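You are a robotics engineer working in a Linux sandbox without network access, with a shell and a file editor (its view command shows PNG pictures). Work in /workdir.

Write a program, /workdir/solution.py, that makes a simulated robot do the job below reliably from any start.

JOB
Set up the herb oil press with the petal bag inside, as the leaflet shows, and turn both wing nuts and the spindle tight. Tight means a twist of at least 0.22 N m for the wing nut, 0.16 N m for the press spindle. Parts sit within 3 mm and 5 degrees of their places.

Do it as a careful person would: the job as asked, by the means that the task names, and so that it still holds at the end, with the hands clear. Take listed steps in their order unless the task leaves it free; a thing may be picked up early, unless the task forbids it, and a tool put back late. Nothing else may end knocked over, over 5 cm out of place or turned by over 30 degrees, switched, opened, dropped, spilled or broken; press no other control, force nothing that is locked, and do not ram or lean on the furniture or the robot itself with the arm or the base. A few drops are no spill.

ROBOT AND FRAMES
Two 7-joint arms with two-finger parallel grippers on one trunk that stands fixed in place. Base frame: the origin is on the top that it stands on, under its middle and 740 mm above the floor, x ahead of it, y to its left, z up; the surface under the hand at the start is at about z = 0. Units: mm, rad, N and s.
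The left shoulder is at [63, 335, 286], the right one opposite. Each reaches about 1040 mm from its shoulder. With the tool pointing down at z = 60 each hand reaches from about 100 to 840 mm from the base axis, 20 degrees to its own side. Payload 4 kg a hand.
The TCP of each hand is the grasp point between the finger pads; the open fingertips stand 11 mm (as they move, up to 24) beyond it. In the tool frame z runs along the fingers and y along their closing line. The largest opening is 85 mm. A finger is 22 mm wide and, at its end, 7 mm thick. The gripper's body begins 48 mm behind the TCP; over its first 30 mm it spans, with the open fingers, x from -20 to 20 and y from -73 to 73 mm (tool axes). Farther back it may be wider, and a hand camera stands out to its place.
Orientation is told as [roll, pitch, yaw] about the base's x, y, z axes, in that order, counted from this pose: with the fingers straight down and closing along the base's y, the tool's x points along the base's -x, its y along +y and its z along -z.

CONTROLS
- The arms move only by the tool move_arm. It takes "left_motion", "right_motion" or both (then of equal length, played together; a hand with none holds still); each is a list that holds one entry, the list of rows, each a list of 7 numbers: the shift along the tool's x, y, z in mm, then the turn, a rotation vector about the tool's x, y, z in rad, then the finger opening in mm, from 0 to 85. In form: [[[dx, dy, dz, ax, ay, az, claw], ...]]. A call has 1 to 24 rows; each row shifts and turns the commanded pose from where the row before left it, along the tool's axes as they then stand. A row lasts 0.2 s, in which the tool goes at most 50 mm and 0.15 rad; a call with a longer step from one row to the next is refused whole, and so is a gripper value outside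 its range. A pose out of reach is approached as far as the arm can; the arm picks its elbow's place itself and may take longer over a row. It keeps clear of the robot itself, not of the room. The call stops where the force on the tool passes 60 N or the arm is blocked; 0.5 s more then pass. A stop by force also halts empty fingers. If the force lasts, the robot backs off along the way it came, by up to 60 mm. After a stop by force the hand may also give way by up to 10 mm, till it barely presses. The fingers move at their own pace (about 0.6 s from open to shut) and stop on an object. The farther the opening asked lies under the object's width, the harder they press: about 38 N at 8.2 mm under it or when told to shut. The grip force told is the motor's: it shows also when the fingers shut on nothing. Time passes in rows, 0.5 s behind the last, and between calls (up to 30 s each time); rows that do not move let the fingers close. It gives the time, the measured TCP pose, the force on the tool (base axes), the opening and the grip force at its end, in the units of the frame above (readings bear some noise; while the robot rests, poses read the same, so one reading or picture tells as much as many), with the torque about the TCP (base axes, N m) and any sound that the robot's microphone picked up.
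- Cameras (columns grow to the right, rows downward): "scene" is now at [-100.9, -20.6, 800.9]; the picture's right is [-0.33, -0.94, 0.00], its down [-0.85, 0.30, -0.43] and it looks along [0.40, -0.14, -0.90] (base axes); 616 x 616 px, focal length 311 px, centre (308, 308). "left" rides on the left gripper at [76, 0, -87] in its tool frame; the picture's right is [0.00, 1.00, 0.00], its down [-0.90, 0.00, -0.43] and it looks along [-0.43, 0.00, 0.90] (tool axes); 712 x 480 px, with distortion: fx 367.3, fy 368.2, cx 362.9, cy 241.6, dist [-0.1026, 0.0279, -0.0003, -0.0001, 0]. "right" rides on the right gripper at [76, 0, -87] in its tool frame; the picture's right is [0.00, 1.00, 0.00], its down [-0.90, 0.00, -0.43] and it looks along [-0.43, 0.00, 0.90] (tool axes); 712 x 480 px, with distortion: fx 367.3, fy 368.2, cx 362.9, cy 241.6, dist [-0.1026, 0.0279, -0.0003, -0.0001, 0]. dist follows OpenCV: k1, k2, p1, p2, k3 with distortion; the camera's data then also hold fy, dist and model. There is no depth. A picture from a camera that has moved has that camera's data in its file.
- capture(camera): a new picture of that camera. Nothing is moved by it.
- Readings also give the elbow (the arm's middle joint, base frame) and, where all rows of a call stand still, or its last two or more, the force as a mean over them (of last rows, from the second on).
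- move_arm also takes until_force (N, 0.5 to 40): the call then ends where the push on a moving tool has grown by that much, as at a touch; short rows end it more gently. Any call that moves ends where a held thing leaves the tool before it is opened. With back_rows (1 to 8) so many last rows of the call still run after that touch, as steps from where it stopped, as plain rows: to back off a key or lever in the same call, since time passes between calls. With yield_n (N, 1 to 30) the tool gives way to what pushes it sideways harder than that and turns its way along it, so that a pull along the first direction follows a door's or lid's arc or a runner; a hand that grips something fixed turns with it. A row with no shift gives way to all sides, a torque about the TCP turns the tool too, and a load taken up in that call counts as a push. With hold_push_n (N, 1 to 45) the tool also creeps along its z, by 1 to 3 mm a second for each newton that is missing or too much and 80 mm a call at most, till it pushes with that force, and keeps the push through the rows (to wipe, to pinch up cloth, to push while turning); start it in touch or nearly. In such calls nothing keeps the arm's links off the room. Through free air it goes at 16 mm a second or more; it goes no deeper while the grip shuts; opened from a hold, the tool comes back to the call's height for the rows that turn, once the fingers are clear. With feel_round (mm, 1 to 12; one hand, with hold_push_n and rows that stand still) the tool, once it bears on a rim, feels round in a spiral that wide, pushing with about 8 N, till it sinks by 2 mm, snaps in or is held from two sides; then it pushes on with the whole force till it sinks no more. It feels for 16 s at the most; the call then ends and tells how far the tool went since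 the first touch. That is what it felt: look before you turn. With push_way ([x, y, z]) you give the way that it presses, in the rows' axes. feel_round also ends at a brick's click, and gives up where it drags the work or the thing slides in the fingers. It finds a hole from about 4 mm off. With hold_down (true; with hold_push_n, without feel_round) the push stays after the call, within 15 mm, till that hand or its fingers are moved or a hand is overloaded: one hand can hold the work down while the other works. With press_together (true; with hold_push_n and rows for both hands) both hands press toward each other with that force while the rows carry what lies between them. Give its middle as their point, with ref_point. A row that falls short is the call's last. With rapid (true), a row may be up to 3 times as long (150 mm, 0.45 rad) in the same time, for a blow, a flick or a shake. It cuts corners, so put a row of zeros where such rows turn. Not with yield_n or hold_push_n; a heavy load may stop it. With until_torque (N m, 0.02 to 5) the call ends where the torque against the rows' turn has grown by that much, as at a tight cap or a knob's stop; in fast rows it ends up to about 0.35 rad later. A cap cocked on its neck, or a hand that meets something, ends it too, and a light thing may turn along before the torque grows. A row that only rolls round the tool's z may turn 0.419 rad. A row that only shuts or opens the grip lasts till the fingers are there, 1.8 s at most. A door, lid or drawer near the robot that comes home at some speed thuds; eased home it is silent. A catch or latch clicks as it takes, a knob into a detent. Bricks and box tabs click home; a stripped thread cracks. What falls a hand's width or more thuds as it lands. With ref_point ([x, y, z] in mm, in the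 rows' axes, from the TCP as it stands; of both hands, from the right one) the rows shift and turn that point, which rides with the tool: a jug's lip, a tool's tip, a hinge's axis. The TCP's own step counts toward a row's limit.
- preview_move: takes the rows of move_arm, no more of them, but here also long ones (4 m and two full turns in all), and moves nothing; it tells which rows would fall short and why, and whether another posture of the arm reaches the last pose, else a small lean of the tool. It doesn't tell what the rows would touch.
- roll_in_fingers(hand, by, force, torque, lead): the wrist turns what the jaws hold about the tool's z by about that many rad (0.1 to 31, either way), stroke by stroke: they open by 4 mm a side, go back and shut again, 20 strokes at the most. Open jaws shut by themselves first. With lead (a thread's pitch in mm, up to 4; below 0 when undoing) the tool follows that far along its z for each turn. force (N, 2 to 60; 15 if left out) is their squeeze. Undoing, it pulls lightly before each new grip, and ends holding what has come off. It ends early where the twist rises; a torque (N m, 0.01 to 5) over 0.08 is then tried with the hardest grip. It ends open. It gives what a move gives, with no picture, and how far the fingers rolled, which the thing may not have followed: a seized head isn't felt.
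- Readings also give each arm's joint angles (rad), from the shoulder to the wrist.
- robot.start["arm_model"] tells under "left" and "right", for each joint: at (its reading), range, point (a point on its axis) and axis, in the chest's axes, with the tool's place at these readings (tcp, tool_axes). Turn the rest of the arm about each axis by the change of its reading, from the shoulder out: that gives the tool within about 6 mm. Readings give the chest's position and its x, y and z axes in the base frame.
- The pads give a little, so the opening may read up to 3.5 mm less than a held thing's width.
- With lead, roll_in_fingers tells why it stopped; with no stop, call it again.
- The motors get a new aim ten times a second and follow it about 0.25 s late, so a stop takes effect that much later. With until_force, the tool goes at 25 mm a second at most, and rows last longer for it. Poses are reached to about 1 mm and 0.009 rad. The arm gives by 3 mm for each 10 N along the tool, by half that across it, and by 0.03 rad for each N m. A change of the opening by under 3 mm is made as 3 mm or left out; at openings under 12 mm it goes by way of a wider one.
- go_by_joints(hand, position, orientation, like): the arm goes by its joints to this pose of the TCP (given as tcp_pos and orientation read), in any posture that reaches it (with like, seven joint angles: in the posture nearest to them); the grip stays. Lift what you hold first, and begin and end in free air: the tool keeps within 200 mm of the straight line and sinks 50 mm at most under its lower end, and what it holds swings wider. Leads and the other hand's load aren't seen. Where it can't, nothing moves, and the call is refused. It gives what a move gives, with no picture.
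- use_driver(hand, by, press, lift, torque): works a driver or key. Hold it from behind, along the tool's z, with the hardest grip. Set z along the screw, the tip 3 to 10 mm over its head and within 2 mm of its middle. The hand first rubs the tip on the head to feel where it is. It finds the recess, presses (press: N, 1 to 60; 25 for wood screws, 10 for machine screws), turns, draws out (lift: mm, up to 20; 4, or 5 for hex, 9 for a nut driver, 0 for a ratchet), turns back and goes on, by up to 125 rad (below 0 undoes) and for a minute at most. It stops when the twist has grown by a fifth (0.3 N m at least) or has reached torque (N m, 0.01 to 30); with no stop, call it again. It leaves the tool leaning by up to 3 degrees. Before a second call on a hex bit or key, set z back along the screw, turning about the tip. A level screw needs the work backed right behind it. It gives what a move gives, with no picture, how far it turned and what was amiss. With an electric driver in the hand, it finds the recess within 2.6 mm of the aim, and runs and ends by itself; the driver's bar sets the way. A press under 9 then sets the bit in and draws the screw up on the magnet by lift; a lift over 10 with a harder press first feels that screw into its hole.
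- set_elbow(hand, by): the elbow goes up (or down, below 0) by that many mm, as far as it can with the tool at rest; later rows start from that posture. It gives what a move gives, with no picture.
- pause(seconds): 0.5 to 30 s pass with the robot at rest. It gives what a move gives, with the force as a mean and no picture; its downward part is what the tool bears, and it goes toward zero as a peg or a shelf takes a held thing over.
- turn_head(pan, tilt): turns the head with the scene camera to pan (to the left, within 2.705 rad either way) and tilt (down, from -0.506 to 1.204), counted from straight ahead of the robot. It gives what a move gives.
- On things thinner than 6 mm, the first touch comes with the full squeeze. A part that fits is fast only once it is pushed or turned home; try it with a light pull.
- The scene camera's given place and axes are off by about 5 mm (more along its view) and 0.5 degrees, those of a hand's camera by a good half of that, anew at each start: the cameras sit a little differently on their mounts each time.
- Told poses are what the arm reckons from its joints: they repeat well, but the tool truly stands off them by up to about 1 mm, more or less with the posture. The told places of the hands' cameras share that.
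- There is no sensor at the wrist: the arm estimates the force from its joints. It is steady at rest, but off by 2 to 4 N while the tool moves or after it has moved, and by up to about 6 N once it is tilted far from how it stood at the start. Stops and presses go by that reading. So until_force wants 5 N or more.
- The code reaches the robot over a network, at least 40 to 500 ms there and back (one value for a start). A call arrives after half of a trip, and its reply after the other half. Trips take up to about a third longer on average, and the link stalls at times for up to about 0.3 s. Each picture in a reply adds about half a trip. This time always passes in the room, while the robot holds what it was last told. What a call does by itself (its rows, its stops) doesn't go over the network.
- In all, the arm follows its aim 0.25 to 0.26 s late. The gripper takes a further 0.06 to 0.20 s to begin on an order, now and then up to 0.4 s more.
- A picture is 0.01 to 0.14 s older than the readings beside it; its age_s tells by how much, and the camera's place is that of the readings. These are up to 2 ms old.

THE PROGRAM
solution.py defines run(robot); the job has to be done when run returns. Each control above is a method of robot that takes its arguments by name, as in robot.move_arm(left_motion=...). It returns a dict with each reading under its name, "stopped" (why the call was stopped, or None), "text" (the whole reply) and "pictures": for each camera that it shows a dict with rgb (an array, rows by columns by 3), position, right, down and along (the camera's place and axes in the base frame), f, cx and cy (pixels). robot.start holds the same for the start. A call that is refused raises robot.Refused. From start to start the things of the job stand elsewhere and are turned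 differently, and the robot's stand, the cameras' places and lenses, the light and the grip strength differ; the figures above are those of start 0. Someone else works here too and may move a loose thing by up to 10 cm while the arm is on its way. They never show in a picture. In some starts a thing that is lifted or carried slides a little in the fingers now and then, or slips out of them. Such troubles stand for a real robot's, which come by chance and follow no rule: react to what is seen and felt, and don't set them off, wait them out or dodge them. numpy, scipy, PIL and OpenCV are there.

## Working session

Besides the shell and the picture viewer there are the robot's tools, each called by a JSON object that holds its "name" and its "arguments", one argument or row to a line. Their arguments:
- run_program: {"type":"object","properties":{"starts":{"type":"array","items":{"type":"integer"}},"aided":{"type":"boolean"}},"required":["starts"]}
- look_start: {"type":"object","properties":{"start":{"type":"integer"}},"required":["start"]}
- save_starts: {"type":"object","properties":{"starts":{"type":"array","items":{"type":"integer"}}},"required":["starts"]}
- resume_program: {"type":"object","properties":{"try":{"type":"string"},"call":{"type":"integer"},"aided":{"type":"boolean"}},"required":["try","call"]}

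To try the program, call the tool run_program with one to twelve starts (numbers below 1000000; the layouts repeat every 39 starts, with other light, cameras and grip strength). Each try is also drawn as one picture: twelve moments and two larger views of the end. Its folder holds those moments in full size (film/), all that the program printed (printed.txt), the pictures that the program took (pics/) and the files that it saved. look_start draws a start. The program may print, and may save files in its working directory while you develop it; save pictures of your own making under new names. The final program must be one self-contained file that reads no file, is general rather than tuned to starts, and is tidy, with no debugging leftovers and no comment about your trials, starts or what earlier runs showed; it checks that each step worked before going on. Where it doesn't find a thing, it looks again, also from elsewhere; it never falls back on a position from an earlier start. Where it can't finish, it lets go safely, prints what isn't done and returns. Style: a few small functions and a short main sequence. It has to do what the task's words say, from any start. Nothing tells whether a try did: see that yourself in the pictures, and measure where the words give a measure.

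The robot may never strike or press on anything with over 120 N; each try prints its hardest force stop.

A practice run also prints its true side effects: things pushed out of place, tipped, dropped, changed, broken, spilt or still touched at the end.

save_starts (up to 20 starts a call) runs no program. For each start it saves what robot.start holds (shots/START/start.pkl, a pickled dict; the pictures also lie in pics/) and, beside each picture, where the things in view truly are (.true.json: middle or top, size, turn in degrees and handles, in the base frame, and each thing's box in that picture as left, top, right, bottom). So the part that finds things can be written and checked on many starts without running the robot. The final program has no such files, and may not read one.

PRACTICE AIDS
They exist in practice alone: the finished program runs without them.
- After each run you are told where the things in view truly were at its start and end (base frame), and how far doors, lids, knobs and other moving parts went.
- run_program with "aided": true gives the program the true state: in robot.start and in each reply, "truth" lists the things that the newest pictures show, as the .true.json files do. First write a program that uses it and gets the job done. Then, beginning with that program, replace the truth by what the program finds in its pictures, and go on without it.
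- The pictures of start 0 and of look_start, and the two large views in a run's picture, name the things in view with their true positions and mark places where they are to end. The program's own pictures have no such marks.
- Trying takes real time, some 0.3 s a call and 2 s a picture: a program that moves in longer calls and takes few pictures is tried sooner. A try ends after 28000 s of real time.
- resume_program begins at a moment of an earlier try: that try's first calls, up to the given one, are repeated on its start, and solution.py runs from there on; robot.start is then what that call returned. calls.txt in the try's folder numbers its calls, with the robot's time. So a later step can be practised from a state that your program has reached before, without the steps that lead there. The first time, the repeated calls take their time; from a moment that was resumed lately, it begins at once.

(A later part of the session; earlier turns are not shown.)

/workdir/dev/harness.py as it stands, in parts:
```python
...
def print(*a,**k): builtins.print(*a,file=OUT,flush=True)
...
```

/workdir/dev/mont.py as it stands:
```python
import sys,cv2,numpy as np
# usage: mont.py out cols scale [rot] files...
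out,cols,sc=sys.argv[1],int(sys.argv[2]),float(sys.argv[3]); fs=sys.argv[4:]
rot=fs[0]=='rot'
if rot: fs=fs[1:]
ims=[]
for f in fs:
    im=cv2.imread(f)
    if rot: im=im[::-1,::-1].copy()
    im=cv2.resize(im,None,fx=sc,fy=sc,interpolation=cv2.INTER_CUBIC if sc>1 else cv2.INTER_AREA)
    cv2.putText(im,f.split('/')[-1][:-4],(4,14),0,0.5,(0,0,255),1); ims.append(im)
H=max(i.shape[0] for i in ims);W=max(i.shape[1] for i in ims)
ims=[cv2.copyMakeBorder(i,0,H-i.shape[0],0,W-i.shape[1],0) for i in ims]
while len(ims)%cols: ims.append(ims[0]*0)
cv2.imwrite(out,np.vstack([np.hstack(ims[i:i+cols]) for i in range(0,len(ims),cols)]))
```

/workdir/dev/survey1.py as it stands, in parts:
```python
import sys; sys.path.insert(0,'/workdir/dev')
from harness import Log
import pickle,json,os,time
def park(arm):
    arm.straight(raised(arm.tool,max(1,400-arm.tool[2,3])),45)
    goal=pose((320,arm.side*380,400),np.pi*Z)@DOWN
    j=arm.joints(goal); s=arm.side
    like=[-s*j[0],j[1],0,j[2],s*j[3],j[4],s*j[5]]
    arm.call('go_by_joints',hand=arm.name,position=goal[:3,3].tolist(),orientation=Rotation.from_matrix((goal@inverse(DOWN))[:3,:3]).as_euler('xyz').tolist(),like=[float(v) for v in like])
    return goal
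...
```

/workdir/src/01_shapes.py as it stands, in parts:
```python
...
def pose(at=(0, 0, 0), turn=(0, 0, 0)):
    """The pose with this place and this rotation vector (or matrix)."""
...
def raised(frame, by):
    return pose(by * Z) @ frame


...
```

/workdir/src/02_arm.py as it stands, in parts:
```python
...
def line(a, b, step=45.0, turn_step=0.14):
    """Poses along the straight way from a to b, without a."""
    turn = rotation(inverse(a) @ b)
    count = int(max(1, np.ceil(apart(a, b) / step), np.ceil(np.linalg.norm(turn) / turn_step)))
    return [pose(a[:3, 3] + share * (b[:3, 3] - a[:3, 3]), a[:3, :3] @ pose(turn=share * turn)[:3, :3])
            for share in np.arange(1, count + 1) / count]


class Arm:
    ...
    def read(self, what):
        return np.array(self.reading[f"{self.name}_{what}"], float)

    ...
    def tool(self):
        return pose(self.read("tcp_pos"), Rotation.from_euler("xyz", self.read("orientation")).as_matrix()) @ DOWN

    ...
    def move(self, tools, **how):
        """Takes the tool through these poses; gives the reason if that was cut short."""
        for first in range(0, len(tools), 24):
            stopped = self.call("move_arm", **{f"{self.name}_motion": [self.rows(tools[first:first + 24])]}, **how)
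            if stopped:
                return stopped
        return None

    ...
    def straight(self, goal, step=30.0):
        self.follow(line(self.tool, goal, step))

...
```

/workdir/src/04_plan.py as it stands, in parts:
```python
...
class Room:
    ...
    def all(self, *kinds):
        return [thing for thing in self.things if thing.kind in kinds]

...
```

View /workdir/v/a.png

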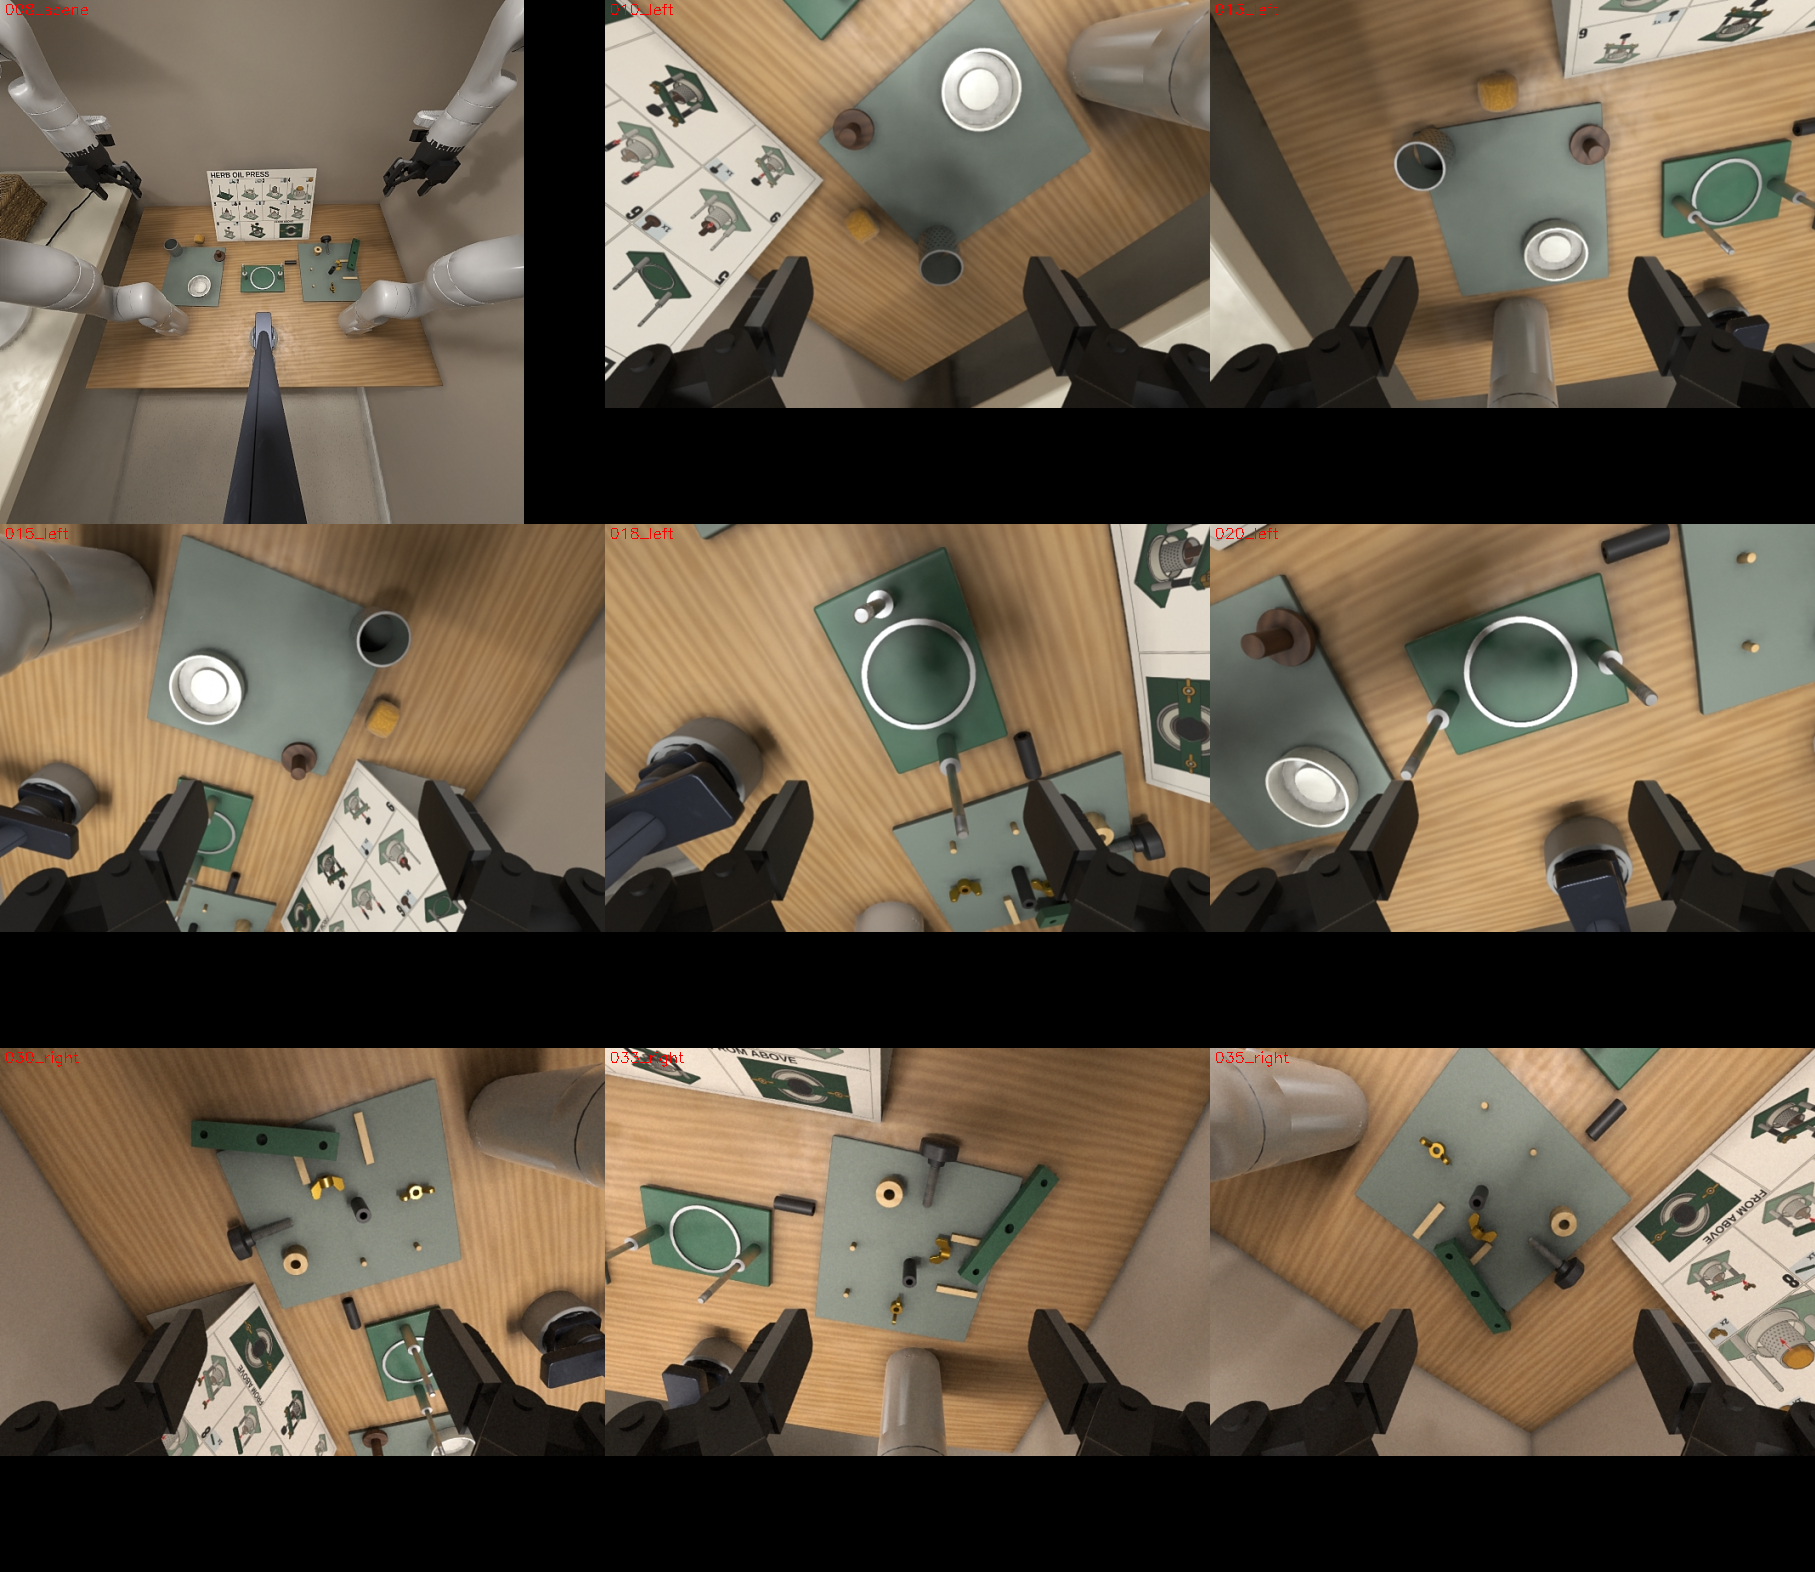

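```bash
cd /workdir && python3 - <<'EOF'
s=open('dev/survey1.py').read()
s=s.replace("from harness import Log","from harness import Log,print")
s=s.replace("arm.straight(raised(arm.tool,max(1,400-arm.tool[2,3])),45)","arm.move(line(arm.tool,raised(arm.tool,40))); arm.move(line(arm.tool,pose((380,np.clip(arm.tool[1,3],-450,450),390),arm.tool[:3,:3])))")
open('dev/survey1.py','w').write(s)
EOF
cat src/01_shapes.py src/02_arm.py src/04_plan.py dev/survey1.py > solution.py
```

```text
(no output)
```

{"name": "run_program", "arguments": {
  "starts": [0,2,3,5,6,9,12,14,16,18,19,21],
  "aided": true
}}

```text
start 0: the program ran to its end; ended at 78 s after 38 calls; force stops 0; side effects: none; picture: runs/019_start0/film.png
truly, at the start (base frame, mm): press base middle [238.0, -148.0, 70.0], turned -90.0 degrees; drip dish middle [197.0, 63.0, 22.0], turned -84.0 degrees; perforated cylinder middle [364.0, 199.0, 41.0], turned 157.0 degrees; petal bag middle [303.0, 25.0, 27.0], turned -8.0 degrees; wooden piston middle [383.0, 110.0, 32.0], turned -11.0 degrees; crossbar middle [336.0, -549.0, 22.0], turned 23.0 degrees; spacer sleeve middle [195.0, -375.0, 34.0], turned -93.0 degrees; spacer sleeve middle [277.0, -459.0, 34.0], turned 50.0 degrees; wing nut middle [335.0, -354.0, 18.0], turned 34.0 degrees; press spindle middle [378.0, -450.0, 25.0], turned -95.0 degrees; press leaflet middle [528.0, -148.0, 133.0], turned -90.0 degrees; screw board middle [267.0, -453.0, 19.0], turned -93.0 degrees; dish board middle [252.0, 109.0, 5.0], turned -84.0 degrees
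truly, at the end (base frame, mm): press base middle [238.0, -148.0, 70.0], turned -90.0 degrees; drip dish middle [197.0, 63.0, 22.0], turned -84.0 degrees; perforated cylinder middle [364.0, 199.0, 41.0], turned 157.0 degrees; petal bag middle [303.0, 25.0, 27.0], turned -8.0 degrees; wooden piston middle [383.0, 110.0, 32.0], turned -11.0 degrees; crossbar middle [336.0, -549.0, 22.0], turned 23.0 degrees; spacer sleeve middle [195.0, -375.0, 34.0], turned -93.0 degrees; spacer sleeve middle [277.0, -459.0, 34.0], turned 50.0 degrees; wing nut middle [182.0, -449.0, 21.0], turned -3.0 degrees; wing nut middle [335.0, -354.0, 18.0], turned 34.0 degrees; press spindle middle [378.0, -450.0, 25.0], turned -95.0 degrees; press leaflet middle [528.0, -148.0, 133.0], turned -90.0 degrees; dish board middle [252.0, 109.0, 5.0], turned -84.0 degrees; desk fan cord middle [371.0, 603.0, 171.0]; screw board middle [267.0, -453.0, 19.0], turned -93.0 degrees; desk fan plug middle [636.0, 560.0, 290.0], turned -90.0 degrees

start 2: the program ran to its end; ended at 84 s after 38 calls; force stops 0; side effects: none; picture: runs/019_start2/film.png
truly, at the start (base frame, mm): press base middle [238.0, -148.0, 70.0], turned -90.0 degrees; drip dish middle [190.0, 104.0, 22.0], turned -94.0 degrees; perforated cylinder middle [208.0, 203.0, 41.0], turned -94.0 degrees; petal bag middle [403.0, 159.0, 23.0], turned 47.0 degrees; wooden piston middle [367.0, 266.0, 29.0], turned -151.0 degrees; crossbar middle [273.0, -508.0, 24.0], turned 0.0 degrees; spacer sleeve middle [387.0, -513.0, 34.0], turned -85.0 degrees; spacer sleeve middle [398.0, -393.0, 34.0], turned 104.0 degrees; wing nut middle [382.0, -451.0, 18.0], turned -30.0 degrees; press spindle middle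 [357.0, -297.0, 21.0], turned 96.0 degrees; press leaflet middle [528.0, -212.0, 133.0], turned -89.0 degrees; screw board middle [273.0, -428.0, 19.0], turned -90.0 degrees; dish board middle [253.0, 140.0, 5.0], turned -94.0 degrees
truly, at the end (base frame, mm): press base middle [238.0, -148.0, 70.0], turned -90.0 degrees; drip dish middle [190.0, 104.0, 22.0], turned -94.0 degrees; perforated cylinder middle [208.0, 203.0, 41.0], turned -94.0 degrees; petal bag middle [403.0, 159.0, 23.0], turned 47.0 degrees; wooden piston middle [367.0, 266.0, 29.0], turned -151.0 degrees; crossbar middle [273.0, -508.0, 24.0], turned 0.0 degrees; spacer sleeve middle [387.0, -513.0, 34.0], turned -85.0 degrees; spacer sleeve middle [398.0, -393.0, 34.0], turned 104.0 degrees; wing nut middle [188.0, -428.0, 21.0], turned 0.0 degrees; wing nut middle [382.0, -451.0, 18.0], turned -30.0 degrees; press spindle middle [357.0, -297.0, 21.0], turned 96.0 degrees; press leaflet middle [528.0, -212.0, 133.0], turned -89.0 degrees; desk fan cord middle [371.0, 603.0, 171.0]; screw board middle [273.0, -428.0, 19.0], turned -90.0 degrees; dish board middle [253.0, 140.0, 5.0], turned -94.0 degrees; desk fan plug middle [636.0, 560.0, 290.0], turned -90.0 degrees

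start 3: the program ran to its end; ended at 76 s after 38 calls; force stops 0; side effects: none; picture: runs/019_start3/film.png
truly, at the start (base frame, mm): press base middle [238.0, -48.0, 70.0], turned -90.0 degrees; drip dish middle [205.0, 197.0, 22.0], turned -92.0 degrees; perforated cylinder middle [218.0, 297.0, 41.0], turned -92.0 degrees; petal bag middle [332.0, 213.0, 27.0], turned -65.0 degrees; wooden piston middle [343.0, 338.0, 32.0], turned 107.0 degrees; crossbar middle [273.0, -408.0, 24.0], turned 0.0 degrees; spacer sleeve middle [310.0, -263.0, 34.0], turned 118.0 degrees; spacer sleeve middle [339.0, -336.0, 34.0], turned -107.0 degrees; wing nut middle [188.0, -328.0, 21.0], turned 0.0 degrees; wing nut middle [338.0, -454.0, 11.0], turned 173.0 degrees; press spindle middle [420.0, -327.0, 21.0], turned -52.0 degrees; press leaflet middle [533.0, -27.0, 133.0], turned -90.0 degrees; dish board middle [266.0, 235.0, 5.0], turned -92.0 degrees; screw board middle [273.0, -328.0, 19.0], turned -90.0 degrees
truly, at the end (base frame, mm): press base middle [238.0, -48.0, 70.0], turned -90.0 degrees; drip dish middle [205.0, 197.0, 22.0], turned -92.0 degrees; perforated cylinder middle [218.0, 297.0, 41.0], turned -92.0 degrees; petal bag middle [332.0, 213.0, 27.0], turned -65.0 degrees; wooden piston middle [343.0, 338.0, 32.0], turned 107.0 degrees; crossbar middle [273.0, -408.0, 24.0], turned 0.0 degrees; spacer sleeve middle [310.0, -263.0, 34.0], turned 118.0 degrees; spacer sleeve middle [339.0, -336.0, 34.0], turned -107.0 degrees; wing nut middle [188.0, -328.0, 21.0], turned 0.0 degrees; wing nut middle [338.0, -454.0, 11.0], turned 173.0 degrees; press spindle middle [420.0, -327.0, 21.0], turned -52.0 degrees; press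 leaflet middle [533.0, -27.0, 133.0], turned -90.0 degrees; screw board middle [273.0, -328.0, 19.0], turned -90.0 degrees; dish board middle [266.0, 235.0, 5.0], turned -92.0 degrees; desk fan cord middle [371.0, 703.0, 171.0]

start 5: the program ran to its end; ended at 79 s after 38 calls; force stops 0; side effects: none; picture: runs/019_start5/film.png
truly, at the start (base frame, mm): press base middle [238.0, -148.0, 70.0], turned -90.0 degrees; drip dish middle [189.0, 99.0, 22.0], turned -88.0 degrees; perforated cylinder middle [195.0, 199.0, 41.0], turned -88.0 degrees; petal bag middle [325.0, 176.0, 27.0], turned -84.0 degrees; wooden piston middle [339.0, 251.0, 32.0], turned 149.0 degrees; crossbar middle [392.0, -443.0, 16.0], turned 89.0 degrees; spacer sleeve middle [197.0, -346.0, 34.0], turned -92.0 degrees; spacer sleeve middle [308.0, -402.0, 34.0], turned -127.0 degrees; wing nut middle [322.0, -548.0, 18.0], turned -27.0 degrees; wing nut middle [332.0, -454.0, 18.0], turned -23.0 degrees; press spindle middle [295.0, -279.0, 20.0], turned 130.0 degrees; press leaflet middle [521.0, -44.0, 133.0], turned -90.0 degrees; dish board middle [247.0, 141.0, 5.0], turned -88.0 degrees; screw board middle [269.0, -424.0, 19.0], turned -92.0 degrees
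truly, at the end (base frame, mm): press base middle [238.0, -148.0, 70.0], turned -90.0 degrees; drip dish middle [189.0, 99.0, 22.0], turned -88.0 degrees; perforated cylinder middle [195.0, 199.0, 41.0], turned -88.0 degrees; petal bag middle [325.0, 176.0, 27.0], turned -84.0 degrees; wooden piston middle [339.0, 251.0, 32.0], turned 149.0 degrees; crossbar middle [392.0, -443.0, 16.0], turned 89.0 degrees; spacer sleeve middle [197.0, -346.0, 34.0], turned -92.0 degrees; spacer sleeve middle [308.0, -402.0, 34.0], turned -127.0 degrees; wing nut middle [322.0, -548.0, 18.0], turned -27.0 degrees; wing nut middle [332.0, -454.0, 18.0], turned -23.0 degrees; press spindle middle [295.0, -279.0, 20.0], turned 130.0 degrees; press leaflet middle [521.0, -44.0, 133.0], turned -90.0 degrees; desk fan cord middle [371.0, 603.0, 171.0]; screw board middle [269.0, -424.0, 19.0], turned -92.0 degrees; dish board middle [247.0, 141.0, 5.0], turned -88.0 degrees; desk fan plug middle [636.0, 560.0, 290.0], turned -90.0 degrees

start 6: the program ran to its end; ended at 78 s after 38 calls; force stops 0; side effects: none; picture: runs/019_start6/film.png
truly, at the start (base frame, mm): press base middle [238.0, -148.0, 70.0], turned -90.0 degrees; drip dish middle [191.0, 113.0, 22.0], turned -100.0 degrees; perforated cylinder middle [219.0, 210.0, 41.0], turned -100.0 degrees; petal bag middle [307.0, 82.0, 27.0], turned -100.0 degrees; wooden piston middle [383.0, 226.0, 32.0], turned -123.0 degrees; crossbar middle [273.0, -508.0, 24.0], turned 0.0 degrees; spacer sleeve middle [356.0, -452.0, 34.0], turned -35.0 degrees; spacer sleeve middle [273.0, -353.0, 34.0], turned -90.0 degrees; wing nut middle [266.0, -457.0, 18.0], turned 46.0 degrees; wing nut middle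 [418.0, -456.0, 9.0], turned -8.0 degrees; press spindle middle [420.0, -386.0, 21.0], turned 77.0 degrees; press leaflet middle [526.0, -53.0, 133.0], turned -89.0 degrees; screw board middle [273.0, -428.0, 19.0], turned -90.0 degrees; dish board middle [257.0, 142.0, 5.0], turned -100.0 degrees
truly, at the end (base frame, mm): press base middle [238.0, -148.0, 70.0], turned -90.0 degrees; drip dish middle [191.0, 113.0, 22.0], turned -100.0 degrees; perforated cylinder middle [219.0, 210.0, 41.0], turned -100.0 degrees; petal bag middle [307.0, 82.0, 27.0], turned -100.0 degrees; wooden piston middle [383.0, 226.0, 32.0], turned -123.0 degrees; crossbar middle [273.0, -508.0, 24.0], turned 0.0 degrees; spacer sleeve middle [356.0, -452.0, 34.0], turned -35.0 degrees; spacer sleeve middle [273.0, -353.0, 34.0], turned -90.0 degrees; wing nut middle [266.0, -457.0, 18.0], turned 46.0 degrees; wing nut middle [418.0, -456.0, 9.0], turned -8.0 degrees; press spindle middle [420.0, -386.0, 21.0], turned 77.0 degrees; press leaflet middle [526.0, -53.0, 133.0], turned -89.0 degrees; desk fan cord middle [371.0, 603.0, 171.0]; screw board middle [273.0, -428.0, 19.0], turned -90.0 degrees; dish board middle [257.0, 142.0, 5.0], turned -100.0 degrees; desk fan plug middle [636.0, 560.0, 290.0], turned -90.0 degrees

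start 9: the program ran to its end; ended at 74 s after 38 calls; force stops 0; side effects: none; picture: runs/019_start9/film.png
truly, at the start (base frame, mm): press base middle [238.0, 52.0, 70.0], turned -90.0 degrees; drip dish middle [216.0, 303.0, 22.0], turned -88.0 degrees; perforated cylinder middle [354.0, 367.0, 41.0], turned 85.0 degrees; petal bag middle [305.0, 449.0, 27.0], turned -72.0 degrees; wooden piston middle [416.0, 458.0, 30.0], turned 48.0 degrees; crossbar middle [276.0, -310.0, 24.0], turned 4.0 degrees; spacer sleeve middle [398.0, -277.0, 34.0], turned -135.0 degrees; spacer sleeve middle [315.0, -380.0, 9.0], turned 14.0 degrees; wing nut middle [186.0, -235.0, 21.0], turned 4.0 degrees; wing nut middle [298.0, -262.0, 18.0], turned -158.0 degrees; press spindle middle [349.0, -147.0, 25.0], turned -170.0 degrees; press leaflet middle [528.0, 52.0, 133.0], turned -90.0 degrees; screw board middle [271.0, -230.0, 19.0], turned -86.0 degrees; dish board middle [274.0, 344.0, 5.0], turned -88.0 degrees
truly, at the end (base frame, mm): press base middle [238.0, 52.0, 70.0], turned -90.0 degrees; drip dish middle [216.0, 303.0, 22.0], turned -88.0 degrees; perforated cylinder middle [354.0, 367.0, 41.0], turned 85.0 degrees; petal bag middle [305.0, 449.0, 27.0], turned -72.0 degrees; wooden piston middle [416.0, 458.0, 30.0], turned 48.0 degrees; crossbar middle [276.0, -310.0, 24.0], turned 4.0 degrees; spacer sleeve middle [398.0, -277.0, 34.0], turned -135.0 degrees; spacer sleeve middle [315.0, -380.0, 9.0], turned 14.0 degrees; wing nut middle [186.0, -235.0, 21.0], turned 4.0 degrees; wing nut middle [298.0, -262.0, 18.0], turned -158.0 degrees; press spindle middle [349.0, -147.0, 25.0], turned -170.0 degrees; press leaflet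 middle [528.0, 52.0, 133.0], turned -90.0 degrees; screw board middle [271.0, -230.0, 19.0], turned -86.0 degrees; dish board middle [274.0, 344.0, 5.0], turned -88.0 degrees

start 12: the program ran to its end; ended at 76 s after 38 calls; force stops 0; side effects: none; picture: runs/019_start12/film.png
truly, at the start (base frame, mm): press base middle [238.0, -48.0, 70.0], turned -90.0 degrees; drip dish middle [210.0, 194.0, 22.0], turned -90.0 degrees; perforated cylinder middle [221.0, 294.0, 41.0], turned -90.0 degrees; petal bag middle [376.0, 166.0, 27.0], turned 5.0 degrees; wooden piston middle [321.0, 317.0, 32.0], turned 83.0 degrees; crossbar middle [333.0, -378.0, 23.0], turned -170.0 degrees; spacer sleeve middle [394.0, -201.0, 34.0], turned -32.0 degrees; spacer sleeve middle [279.0, -223.0, 34.0], turned -92.0 degrees; wing nut middle [191.0, -295.0, 21.0], turned -2.0 degrees; wing nut middle [419.0, -291.0, 13.0], turned -39.0 degrees; press spindle middle [319.0, -253.0, 25.0], turned -94.0 degrees; press leaflet middle [528.0, -48.0, 133.0], turned -90.0 degrees; dish board middle [271.0, 234.0, 5.0], turned -90.0 degrees; screw board middle [276.0, -298.0, 19.0], turned -92.0 degrees
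truly, at the end (base frame, mm): press base middle [238.0, -48.0, 70.0], turned -90.0 degrees; drip dish middle [210.0, 194.0, 22.0], turned -90.0 degrees; perforated cylinder middle [221.0, 294.0, 41.0], turned -90.0 degrees; petal bag middle [376.0, 166.0, 27.0], turned 5.0 degrees; wooden piston middle [321.0, 317.0, 32.0], turned 83.0 degrees; crossbar middle [333.0, -378.0, 23.0], turned -170.0 degrees; spacer sleeve middle [394.0, -201.0, 34.0], turned -32.0 degrees; spacer sleeve middle [279.0, -223.0, 34.0], turned -92.0 degrees; wing nut middle [191.0, -295.0, 21.0], turned -2.0 degrees; wing nut middle [419.0, -291.0, 13.0], turned -39.0 degrees; press spindle middle [319.0, -253.0, 25.0], turned -94.0 degrees; press leaflet middle [528.0, -48.0, 133.0], turned -90.0 degrees; screw board middle [276.0, -298.0, 19.0], turned -92.0 degrees; dish board middle [271.0, 234.0, 5.0], turned -90.0 degrees; desk fan cord middle [371.0, 703.0, 171.0]

start 14: the program ran to its end; ended at 90 s after 38 calls; force stops 0; side effects: none; picture: runs/019_start14/film.png
truly, at the start (base frame, mm): press base middle [238.0, -148.0, 70.0], turned -90.0 degrees; drip dish middle [192.0, 100.0, 22.0], turned -86.0 degrees; perforated cylinder middle [194.0, 201.0, 41.0], turned -86.0 degrees; petal bag middle [370.0, 48.0, 27.0], turned -73.0 degrees; wooden piston middle [311.0, 153.0, 32.0], turned 7.0 degrees; crossbar middle [273.0, -508.0, 24.0], turned 0.0 degrees; spacer sleeve middle [288.0, -299.0, 25.0], turned 82.0 degrees; spacer sleeve middle [399.0, -322.0, 34.0], turned 113.0 degrees; wing nut middle [387.0, -458.0, 18.0], turned -3.0 degrees; wing nut middle [386.0, -391.0, 18.0], turned 71.0 degrees; press spindle middle [328.0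, -347.0, 25.0], turned 19.0 degrees; press leaflet middle [527.0, -136.0, 133.0], turned -89.0 degrees; screw board middle [273.0, -428.0, 19.0], turned -90.0 degrees
truly, at the end (base frame, mm): press base middle [238.0, -148.0, 70.0], turned -90.0 degrees; drip dish middle [192.0, 100.0, 22.0], turned -86.0 degrees; perforated cylinder middle [194.0, 201.0, 41.0], turned -86.0 degrees; petal bag middle [370.0, 48.0, 27.0], turned -73.0 degrees; wooden piston middle [311.0, 153.0, 32.0], turned 7.0 degrees; crossbar middle [273.0, -508.0, 24.0], turned 0.0 degrees; spacer sleeve middle [288.0, -299.0, 25.0], turned 82.0 degrees; spacer sleeve middle [399.0, -322.0, 34.0], turned 113.0 degrees; wing nut middle [387.0, -458.0, 18.0], turned -3.0 degrees; press spindle middle [328.0, -347.0, 25.0], turned 19.0 degrees; press leaflet middle [527.0, -136.0, 133.0], turned -89.0 degrees; desk fan cord middle [371.0, 603.0, 171.0]; screw board middle [273.0, -428.0, 19.0], turned -90.0 degrees; dish board middle [248.0, 145.0, 5.0], turned -86.0 degrees; desk fan plug middle [636.0, 560.0, 290.0], turned -90.0 degrees; desk fan middle [41.0, 675.0, 360.0], turned -176.0 degrees

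start 16: the program ran to its end; ended at 85 s after 38 calls; force stops 0; side effects: none; picture: runs/019_start16/film.png
truly, at the start (base frame, mm): press base middle [238.0, -148.0, 70.0], turned -90.0 degrees; drip dish middle [185.0, 88.0, 22.0], turned -81.0 degrees; perforated cylinder middle [180.0, 188.0, 41.0], turned -81.0 degrees; petal bag middle [388.0, 144.0, 23.0], turned 60.0 degrees; wooden piston middle [310.0, 254.0, 32.0], turned -170.0 degrees; crossbar middle [351.0, -539.0, 16.0], turned 84.0 degrees; spacer sleeve middle [323.0, -339.0, 34.0], turned 100.0 degrees; spacer sleeve middle [289.0, -398.0, 34.0], turned -172.0 degrees; wing nut middle [188.0, -428.0, 21.0], turned 0.0 degrees; wing nut middle [250.0, -467.0, 18.0], turned 63.0 degrees; press spindle middle [358.0, -388.0, 51.0], turned 180.0 degrees; press leaflet middle [530.0, -109.0, 133.0], turned -90.0 degrees; screw board middle [273.0, -428.0, 19.0], turned -90.0 degrees
truly, at the end (base frame, mm): press base middle [238.0, -148.0, 70.0], turned -90.0 degrees; drip dish middle [185.0, 88.0, 22.0], turned -81.0 degrees; perforated cylinder middle [180.0, 188.0, 41.0], turned -81.0 degrees; petal bag middle [388.0, 144.0, 23.0], turned 60.0 degrees; wooden piston middle [310.0, 254.0, 32.0], turned -170.0 degrees; crossbar middle [351.0, -539.0, 16.0], turned 84.0 degrees; spacer sleeve middle [323.0, -339.0, 34.0], turned 100.0 degrees; spacer sleeve middle [289.0, -398.0, 34.0], turned -172.0 degrees; wing nut middle [188.0, -428.0, 21.0], turned 0.0 degrees; wing nut middle [250.0, -467.0, 18.0], turned 63.0 degrees; press spindle middle [358.0, -388.0, 51.0], turned 180.0 degrees; press leaflet middle [530.0, -109.0, 133.0], turned -90.0 degrees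; desk fan cord middle [371.0, 603.0, 171.0]; screw board middle [273.0, -428.0, 19.0], turned -90.0 degrees; dish board middle [238.0, 137.0, 5.0], turned -81.0 degrees; desk fan plug middle [636.0, 560.0, 290.0], turned -90.0 degrees

start 18: the program ran to its end; ended at 85 s after 38 calls; force stops 0; side effects: none; picture: runs/019_start18/film.png
truly, at the start (base frame, mm): press base middle [238.0, -148.0, 70.0], turned -90.0 degrees; drip dish middle [200.0, 92.0, 22.0], turned -82.0 degrees; perforated cylinder middle [403.0, 155.0, 38.0], turned -118.0 degrees; petal bag middle [299.0, 247.0, 27.0], turned 68.0 degrees; wooden piston middle [380.0, 41.0, 32.0], turned -178.0 degrees; crossbar middle [306.0, -510.0, 23.0], turned 78.0 degrees; spacer sleeve middle [368.0, -430.0, 34.0], turned -63.0 degrees; spacer sleeve middle [376.0, -533.0, 34.0], turned 95.0 degrees; wing nut middle [416.0, -472.0, 9.0], turned -13.0 degrees; press spindle middle [355.0, -352.0, 25.0], turned 64.0 degrees; press leaflet middle [534.0, -163.0, 133.0], turned -90.0 degrees; screw board middle [269.0, -429.0, 19.0], turned -86.0 degrees
truly, at the end (base frame, mm): press base middle [238.0, -148.0, 70.0], turned -90.0 degrees; drip dish middle [200.0, 92.0, 22.0], turned -82.0 degrees; perforated cylinder middle [403.0, 155.0, 38.0], turned -118.0 degrees; petal bag middle [299.0, 247.0, 27.0], turned 68.0 degrees; wooden piston middle [380.0, 41.0, 32.0], turned -178.0 degrees; crossbar middle [306.0, -510.0, 23.0], turned 78.0 degrees; spacer sleeve middle [368.0, -430.0, 34.0], turned -63.0 degrees; spacer sleeve middle [376.0, -533.0, 34.0], turned 95.0 degrees; wing nut middle [184.0, -435.0, 21.0], turned 4.0 degrees; wing nut middle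 [416.0, -472.0, 9.0], turned -13.0 degrees; press spindle middle [355.0, -352.0, 25.0], turned 64.0 degrees; press leaflet middle [534.0, -163.0, 133.0], turned -90.0 degrees; desk fan cord middle [371.0, 603.0, 171.0]; screw board middle [269.0, -429.0, 19.0], turned -86.0 degrees; dish board middle [253.0, 141.0, 5.0], turned -82.0 degrees; desk fan plug middle [636.0, 560.0, 290.0], turned -90.0 degrees

start 19: the program ran to its end; ended at 80 s after 38 calls; force stops 0; side effects: none; picture: runs/019_start19/film.png
truly, at the start (base frame, mm): press base middle [238.0, -148.0, 70.0], turned -90.0 degrees; drip dish middle [213.0, 92.0, 22.0], turned -90.0 degrees; perforated cylinder middle [403.0, 240.0, 38.0], turned 57.0 degrees; petal bag middle [385.0, 0.0, 23.0], turned -121.0 degrees; wooden piston middle [315.0, 247.0, 32.0], turned 178.0 degrees; crossbar middle [273.0, -508.0, 24.0], turned 0.0 degrees; spacer sleeve middle [331.0, -434.0, 34.0], turned 89.0 degrees; spacer sleeve middle [407.0, -377.0, 34.0], turned -173.0 degrees; wing nut middle [273.0, -428.0, 21.0], turned 0.0 degrees; press spindle middle [357.0, -311.0, 21.0], turned 42.0 degrees; press leaflet middle [533.0, -134.0, 133.0], turned -90.0 degrees; screw board middle [273.0, -428.0, 19.0], turned -90.0 degrees; dish board middle [273.0, 132.0, 5.0], turned -90.0 degrees
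truly, at the end (base frame, mm): press base middle [238.0, -148.0, 70.0], turned -90.0 degrees; drip dish middle [213.0, 92.0, 22.0], turned -90.0 degrees; perforated cylinder middle [403.0, 240.0, 38.0], turned 57.0 degrees; petal bag middle [385.0, 0.0, 23.0], turned -121.0 degrees; wooden piston middle [315.0, 247.0, 32.0], turned 178.0 degrees; crossbar middle [273.0, -508.0, 24.0], turned 0.0 degrees; spacer sleeve middle [331.0, -434.0, 34.0], turned 89.0 degrees; spacer sleeve middle [407.0, -377.0, 34.0], turned -173.0 degrees; wing nut middle [188.0, -428.0, 21.0], turned 0.0 degrees; wing nut middle [273.0, -428.0, 21.0], turned 0.0 degrees; press spindle middle [357.0, -311.0, 21.0], turned 42.0 degrees; press leaflet middle [533.0, -134.0, 133.0], turned -90.0 degrees; desk fan cord middle [371.0, 603.0, 171.0]; dish board middle [273.0, 132.0, 5.0], turned -90.0 degrees; screw board middle [273.0, -428.0, 19.0], turned -90.0 degrees; desk fan plug middle [636.0, 560.0, 290.0], turned -90.0 degrees

start 21: the program ran to its end; ended at 82 s after 38 calls; force stops 0; side effects: none; picture: runs/019_start21/film.png
truly, at the start (base frame, mm): press base middle [238.0, -148.0, 70.0], turned -90.0 degrees; drip dish middle [177.0, 88.0, 22.0], turned -93.0 degrees; perforated cylinder middle [193.0, 187.0, 41.0], turned -93.0 degrees; petal bag middle [345.0, 135.0, 27.0], turned -30.0 degrees; wooden piston middle [328.0, 221.0, 32.0], turned 33.0 degrees; crossbar middle [267.0, -508.0, 24.0], turned 0.0 degrees; spacer sleeve middle [349.0, -312.0, 34.0], turned -56.0 degrees; spacer sleeve middle [306.0, -282.0, 9.0], turned -7.0 degrees; wing nut middle [303.0, -554.0, 11.0], turned -170.0 degrees; press spindle middle [299.0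, -399.0, 25.0], turned 96.0 degrees; press leaflet middle [520.0, -67.0, 133.0], turned -90.0 degrees; screw board middle [268.0, -428.0, 19.0], turned -90.0 degrees
truly, at the end (base frame, mm): press base middle [238.0, -148.0, 70.0], turned -90.0 degrees; drip dish middle [177.0, 88.0, 22.0], turned -93.0 degrees; perforated cylinder middle [193.0, 187.0, 41.0], turned -93.0 degrees; petal bag middle [345.0, 135.0, 27.0], turned -30.0 degrees; wooden piston middle [328.0, 221.0, 32.0], turned 33.0 degrees; crossbar middle [267.0, -508.0, 24.0], turned 0.0 degrees; spacer sleeve middle [349.0, -312.0, 34.0], turned -56.0 degrees; spacer sleeve middle [306.0, -282.0, 9.0], turned -7.0 degrees; wing nut middle [183.0, -427.0, 21.0], turned 0.0 degrees; wing nut middle [303.0, -554.0, 11.0], turned -170.0 degrees; press spindle middle [299.0, -399.0, 25.0], turned 96.0 degrees; press leaflet middle [520.0, -67.0, 133.0], turned -90.0 degrees; desk fan cord middle [371.0, 603.0, 171.0]; dish board middle [239.0, 124.0, 5.0], turned -93.0 degrees; screw board middle [268.0, -428.0, 19.0], turned -90.0 degrees; desk fan plug middle [636.0, 560.0, 290.0], turned -90.0 degrees
```

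```bash
cd /workdir && cat > dev/data.py <<'EOF'
"""dev: loads a run's pictures and truth"""
import glob,json,pickle,cv2,numpy as np
KIND={'press base':'base','drip dish':'dish','perforated cylinder':'cylinder','petal bag':'bag','wooden piston':'piston','crossbar':'crossbar','spacer sleeve':'sleeve','wing nut':'nut','press spindle':'spindle','press leaflet':'leaflet','screw board':'sboard','dish board':'dboard'}
def log(d):
    f=open(d+'/log.pkl','rb'); out=[]
    while True:
        try: out.append(pickle.load(f))
        except Exception: return out
def load(d):
    """list of dict(camera, picture, opening, reading), truth list"""
    L=log(d); files=[f for f in sorted(glob.glob(d+'/pics/*.png')) if '/000_' not in f]; shots=[]; truth={}; last=L[0][2]
    for name,k,r in L:
        for t in r.get('truth') or []:
            if t['name'] in KIND: truth[(t['name'],tuple(t['centre']))]=dict(t,kind=KIND[t['name']])
        if 'time_s' in r and name!='capture': last=r
        if name=='capture':
            p=dict(r['pictures'][k['camera']]); f=files[len(shots)]; p['rgb']=cv2.imread(f)[...,::-1].copy()
            shots.append(dict(camera=k['camera'],picture=p,reading=last,file=f,truth=r.get('truth')))
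    return shots,list(truth.values())
def surveys(): return [d for d in sorted(glob.glob('/workdir/runs/01[89]_*')+glob.glob('/workdir/runs/020_*')) if len(glob.glob(d+'/pics/*.png'))>=18]
EOF
cat > /tmp/col.py <<'EOF'
import sys; sys.path.insert(0,'/workdir/dev')
from data import *
np.set_printoptions(precision=2,suppress=True,linewidth=200)
def proj(p,P):
    R=np.array([p['right'],p['down'],p['along']]).T; q=(np.array(P,float).reshape(-1,3)-p['position'])@R
    K=np.array([[p['f'],0,p['cx']],[0,p.get('fy',p['f']),p['cy']],[0,0,1]])
    return cv2.projectPoints(q,np.zeros(3),np.zeros(3),K,np.array(p.get('dist',[0]*5),float))[0][:,0]
for d in surveys():
    shots,tr=load(d); T={t['kind']:t for t in tr}; b=np.array(T['base']['centre'],float)*(1,1,0); o=d[-7:]
    if d==surveys()[0]: print(shots[0]['picture'].keys(),shots[1]['picture'].keys())
    for i in (0,4,6,11,13):
        p=shots[i]['picture']; a=np.arange(40)*.157
        def col(P):
            uv=proj(p,P); ok=(uv>0).all(1)&(uv<p['rgb'].shape[1::-1]).all(1); uv=uv[ok].astype(int); return np.median(p['rgb'][uv[:,1],uv[:,0]],0)
        wood=col(b+np.c_[110*np.cos(a),110*np.sin(a),0*a]); lw=np.log(wood)
        o+=f" | {wood[1]:3.0f} {lw[0]-lw[1]:.2f} {lw[1]-lw[2]:.2f}"
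    print(o)
EOF
python3 /tmp/col.py; cd runs; python3 ../dev/mont.py ../v/a.png 4 0.62 $(for d in 019_start{0,2,3,5,6,9,12,14,16,18,19,21}; do ls $d/pics/*right.png | sed -n 3p; done)
```

```text
dict_keys(['position', 'right', 'down', 'along', 'f', 'cx', 'cy', 'age_s', 'rgb']) dict_keys(['position', 'right', 'down', 'along', 'f', 'cx', 'cy', 'fy', 'dist', 'model', 'age_s', 'rgb'])
_start1 | 137 0.24 0.34 | 127 0.23 0.32 | 111 0.24 0.35 | 140 0.26 0.35 | 142 0.24 0.30
start27 | 168 0.24 0.37 | 133 0.27 0.44 | 147 0.25 0.40 | 166 0.25 0.29 | 156 0.23 0.36
_start4 | 132 0.25 0.38 |  96 0.27 0.32 |  92 0.25 0.30 | 134 0.22 0.40 | 128 0.20 0.35
_start0 | 168 0.21 0.28 | 166 0.19 0.31 | 164 0.17 0.19 | 164 0.20 0.28 | 151 0.20 0.23
start12 | 148 0.24 0.38 | 135 0.24 0.37 | 148 0.23 0.37 | 164 0.24 0.42 | 146 0.22 0.36
start14 | 117 0.27 0.42 | 124 0.27 0.47 | 122 0.27 0.37 | 112 0.26 0.41 | 119 0.24 0.38
start16 | 128 0.15 0.30 | 106 0.20 0.33 | 104 0.19 0.18 | 133 0.16 0.31 | 138 0.15 0.27
start18 | 151 0.18 0.36 | 140 0.17 0.37 | 158 0.16 0.25 | 162 0.16 0.36 | 171 0.15 0.30
start19 | 128 0.32 0.39 | 114 0.15 0.24 | 120 0.15 0.25 | 140 0.23 0.36 | 170 0.21 0.31
_start2 | 124 0.29 0.41 | 126 0.25 0.42 | 125 0.28 0.43 | 128 0.24 0.37 | 118 0.22 0.37
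start21 | 140 0.18 0.29 | 108 0.19 0.29 | 114 0.20 0.21 | 150 0.18 0.30 | 140 0.17 0.26
_start3 | 157 0.20 0.33 | 128 0.22 0.35 | 122 0.25 0.35 | 149 0.22 0.35 | 156 0.21 0.30
_start5 | 171 0.18 0.33 | 122 0.17 0.28 | 140 0.12 0.23 | 164 0.18 0.34 | 182 0.16 0.28
_start6 | 155 0.26 0.33 | 118 0.17 0.33 | 122 0.21 0.32 | 146 0.24 0.37 | 146 0.22 0.35
_start9 | 148 0.19 0.34 | 130 0.22 0.25 | 140 0.20 0.30 | 148 0.18 0.32 | 140 0.19 0.29
```

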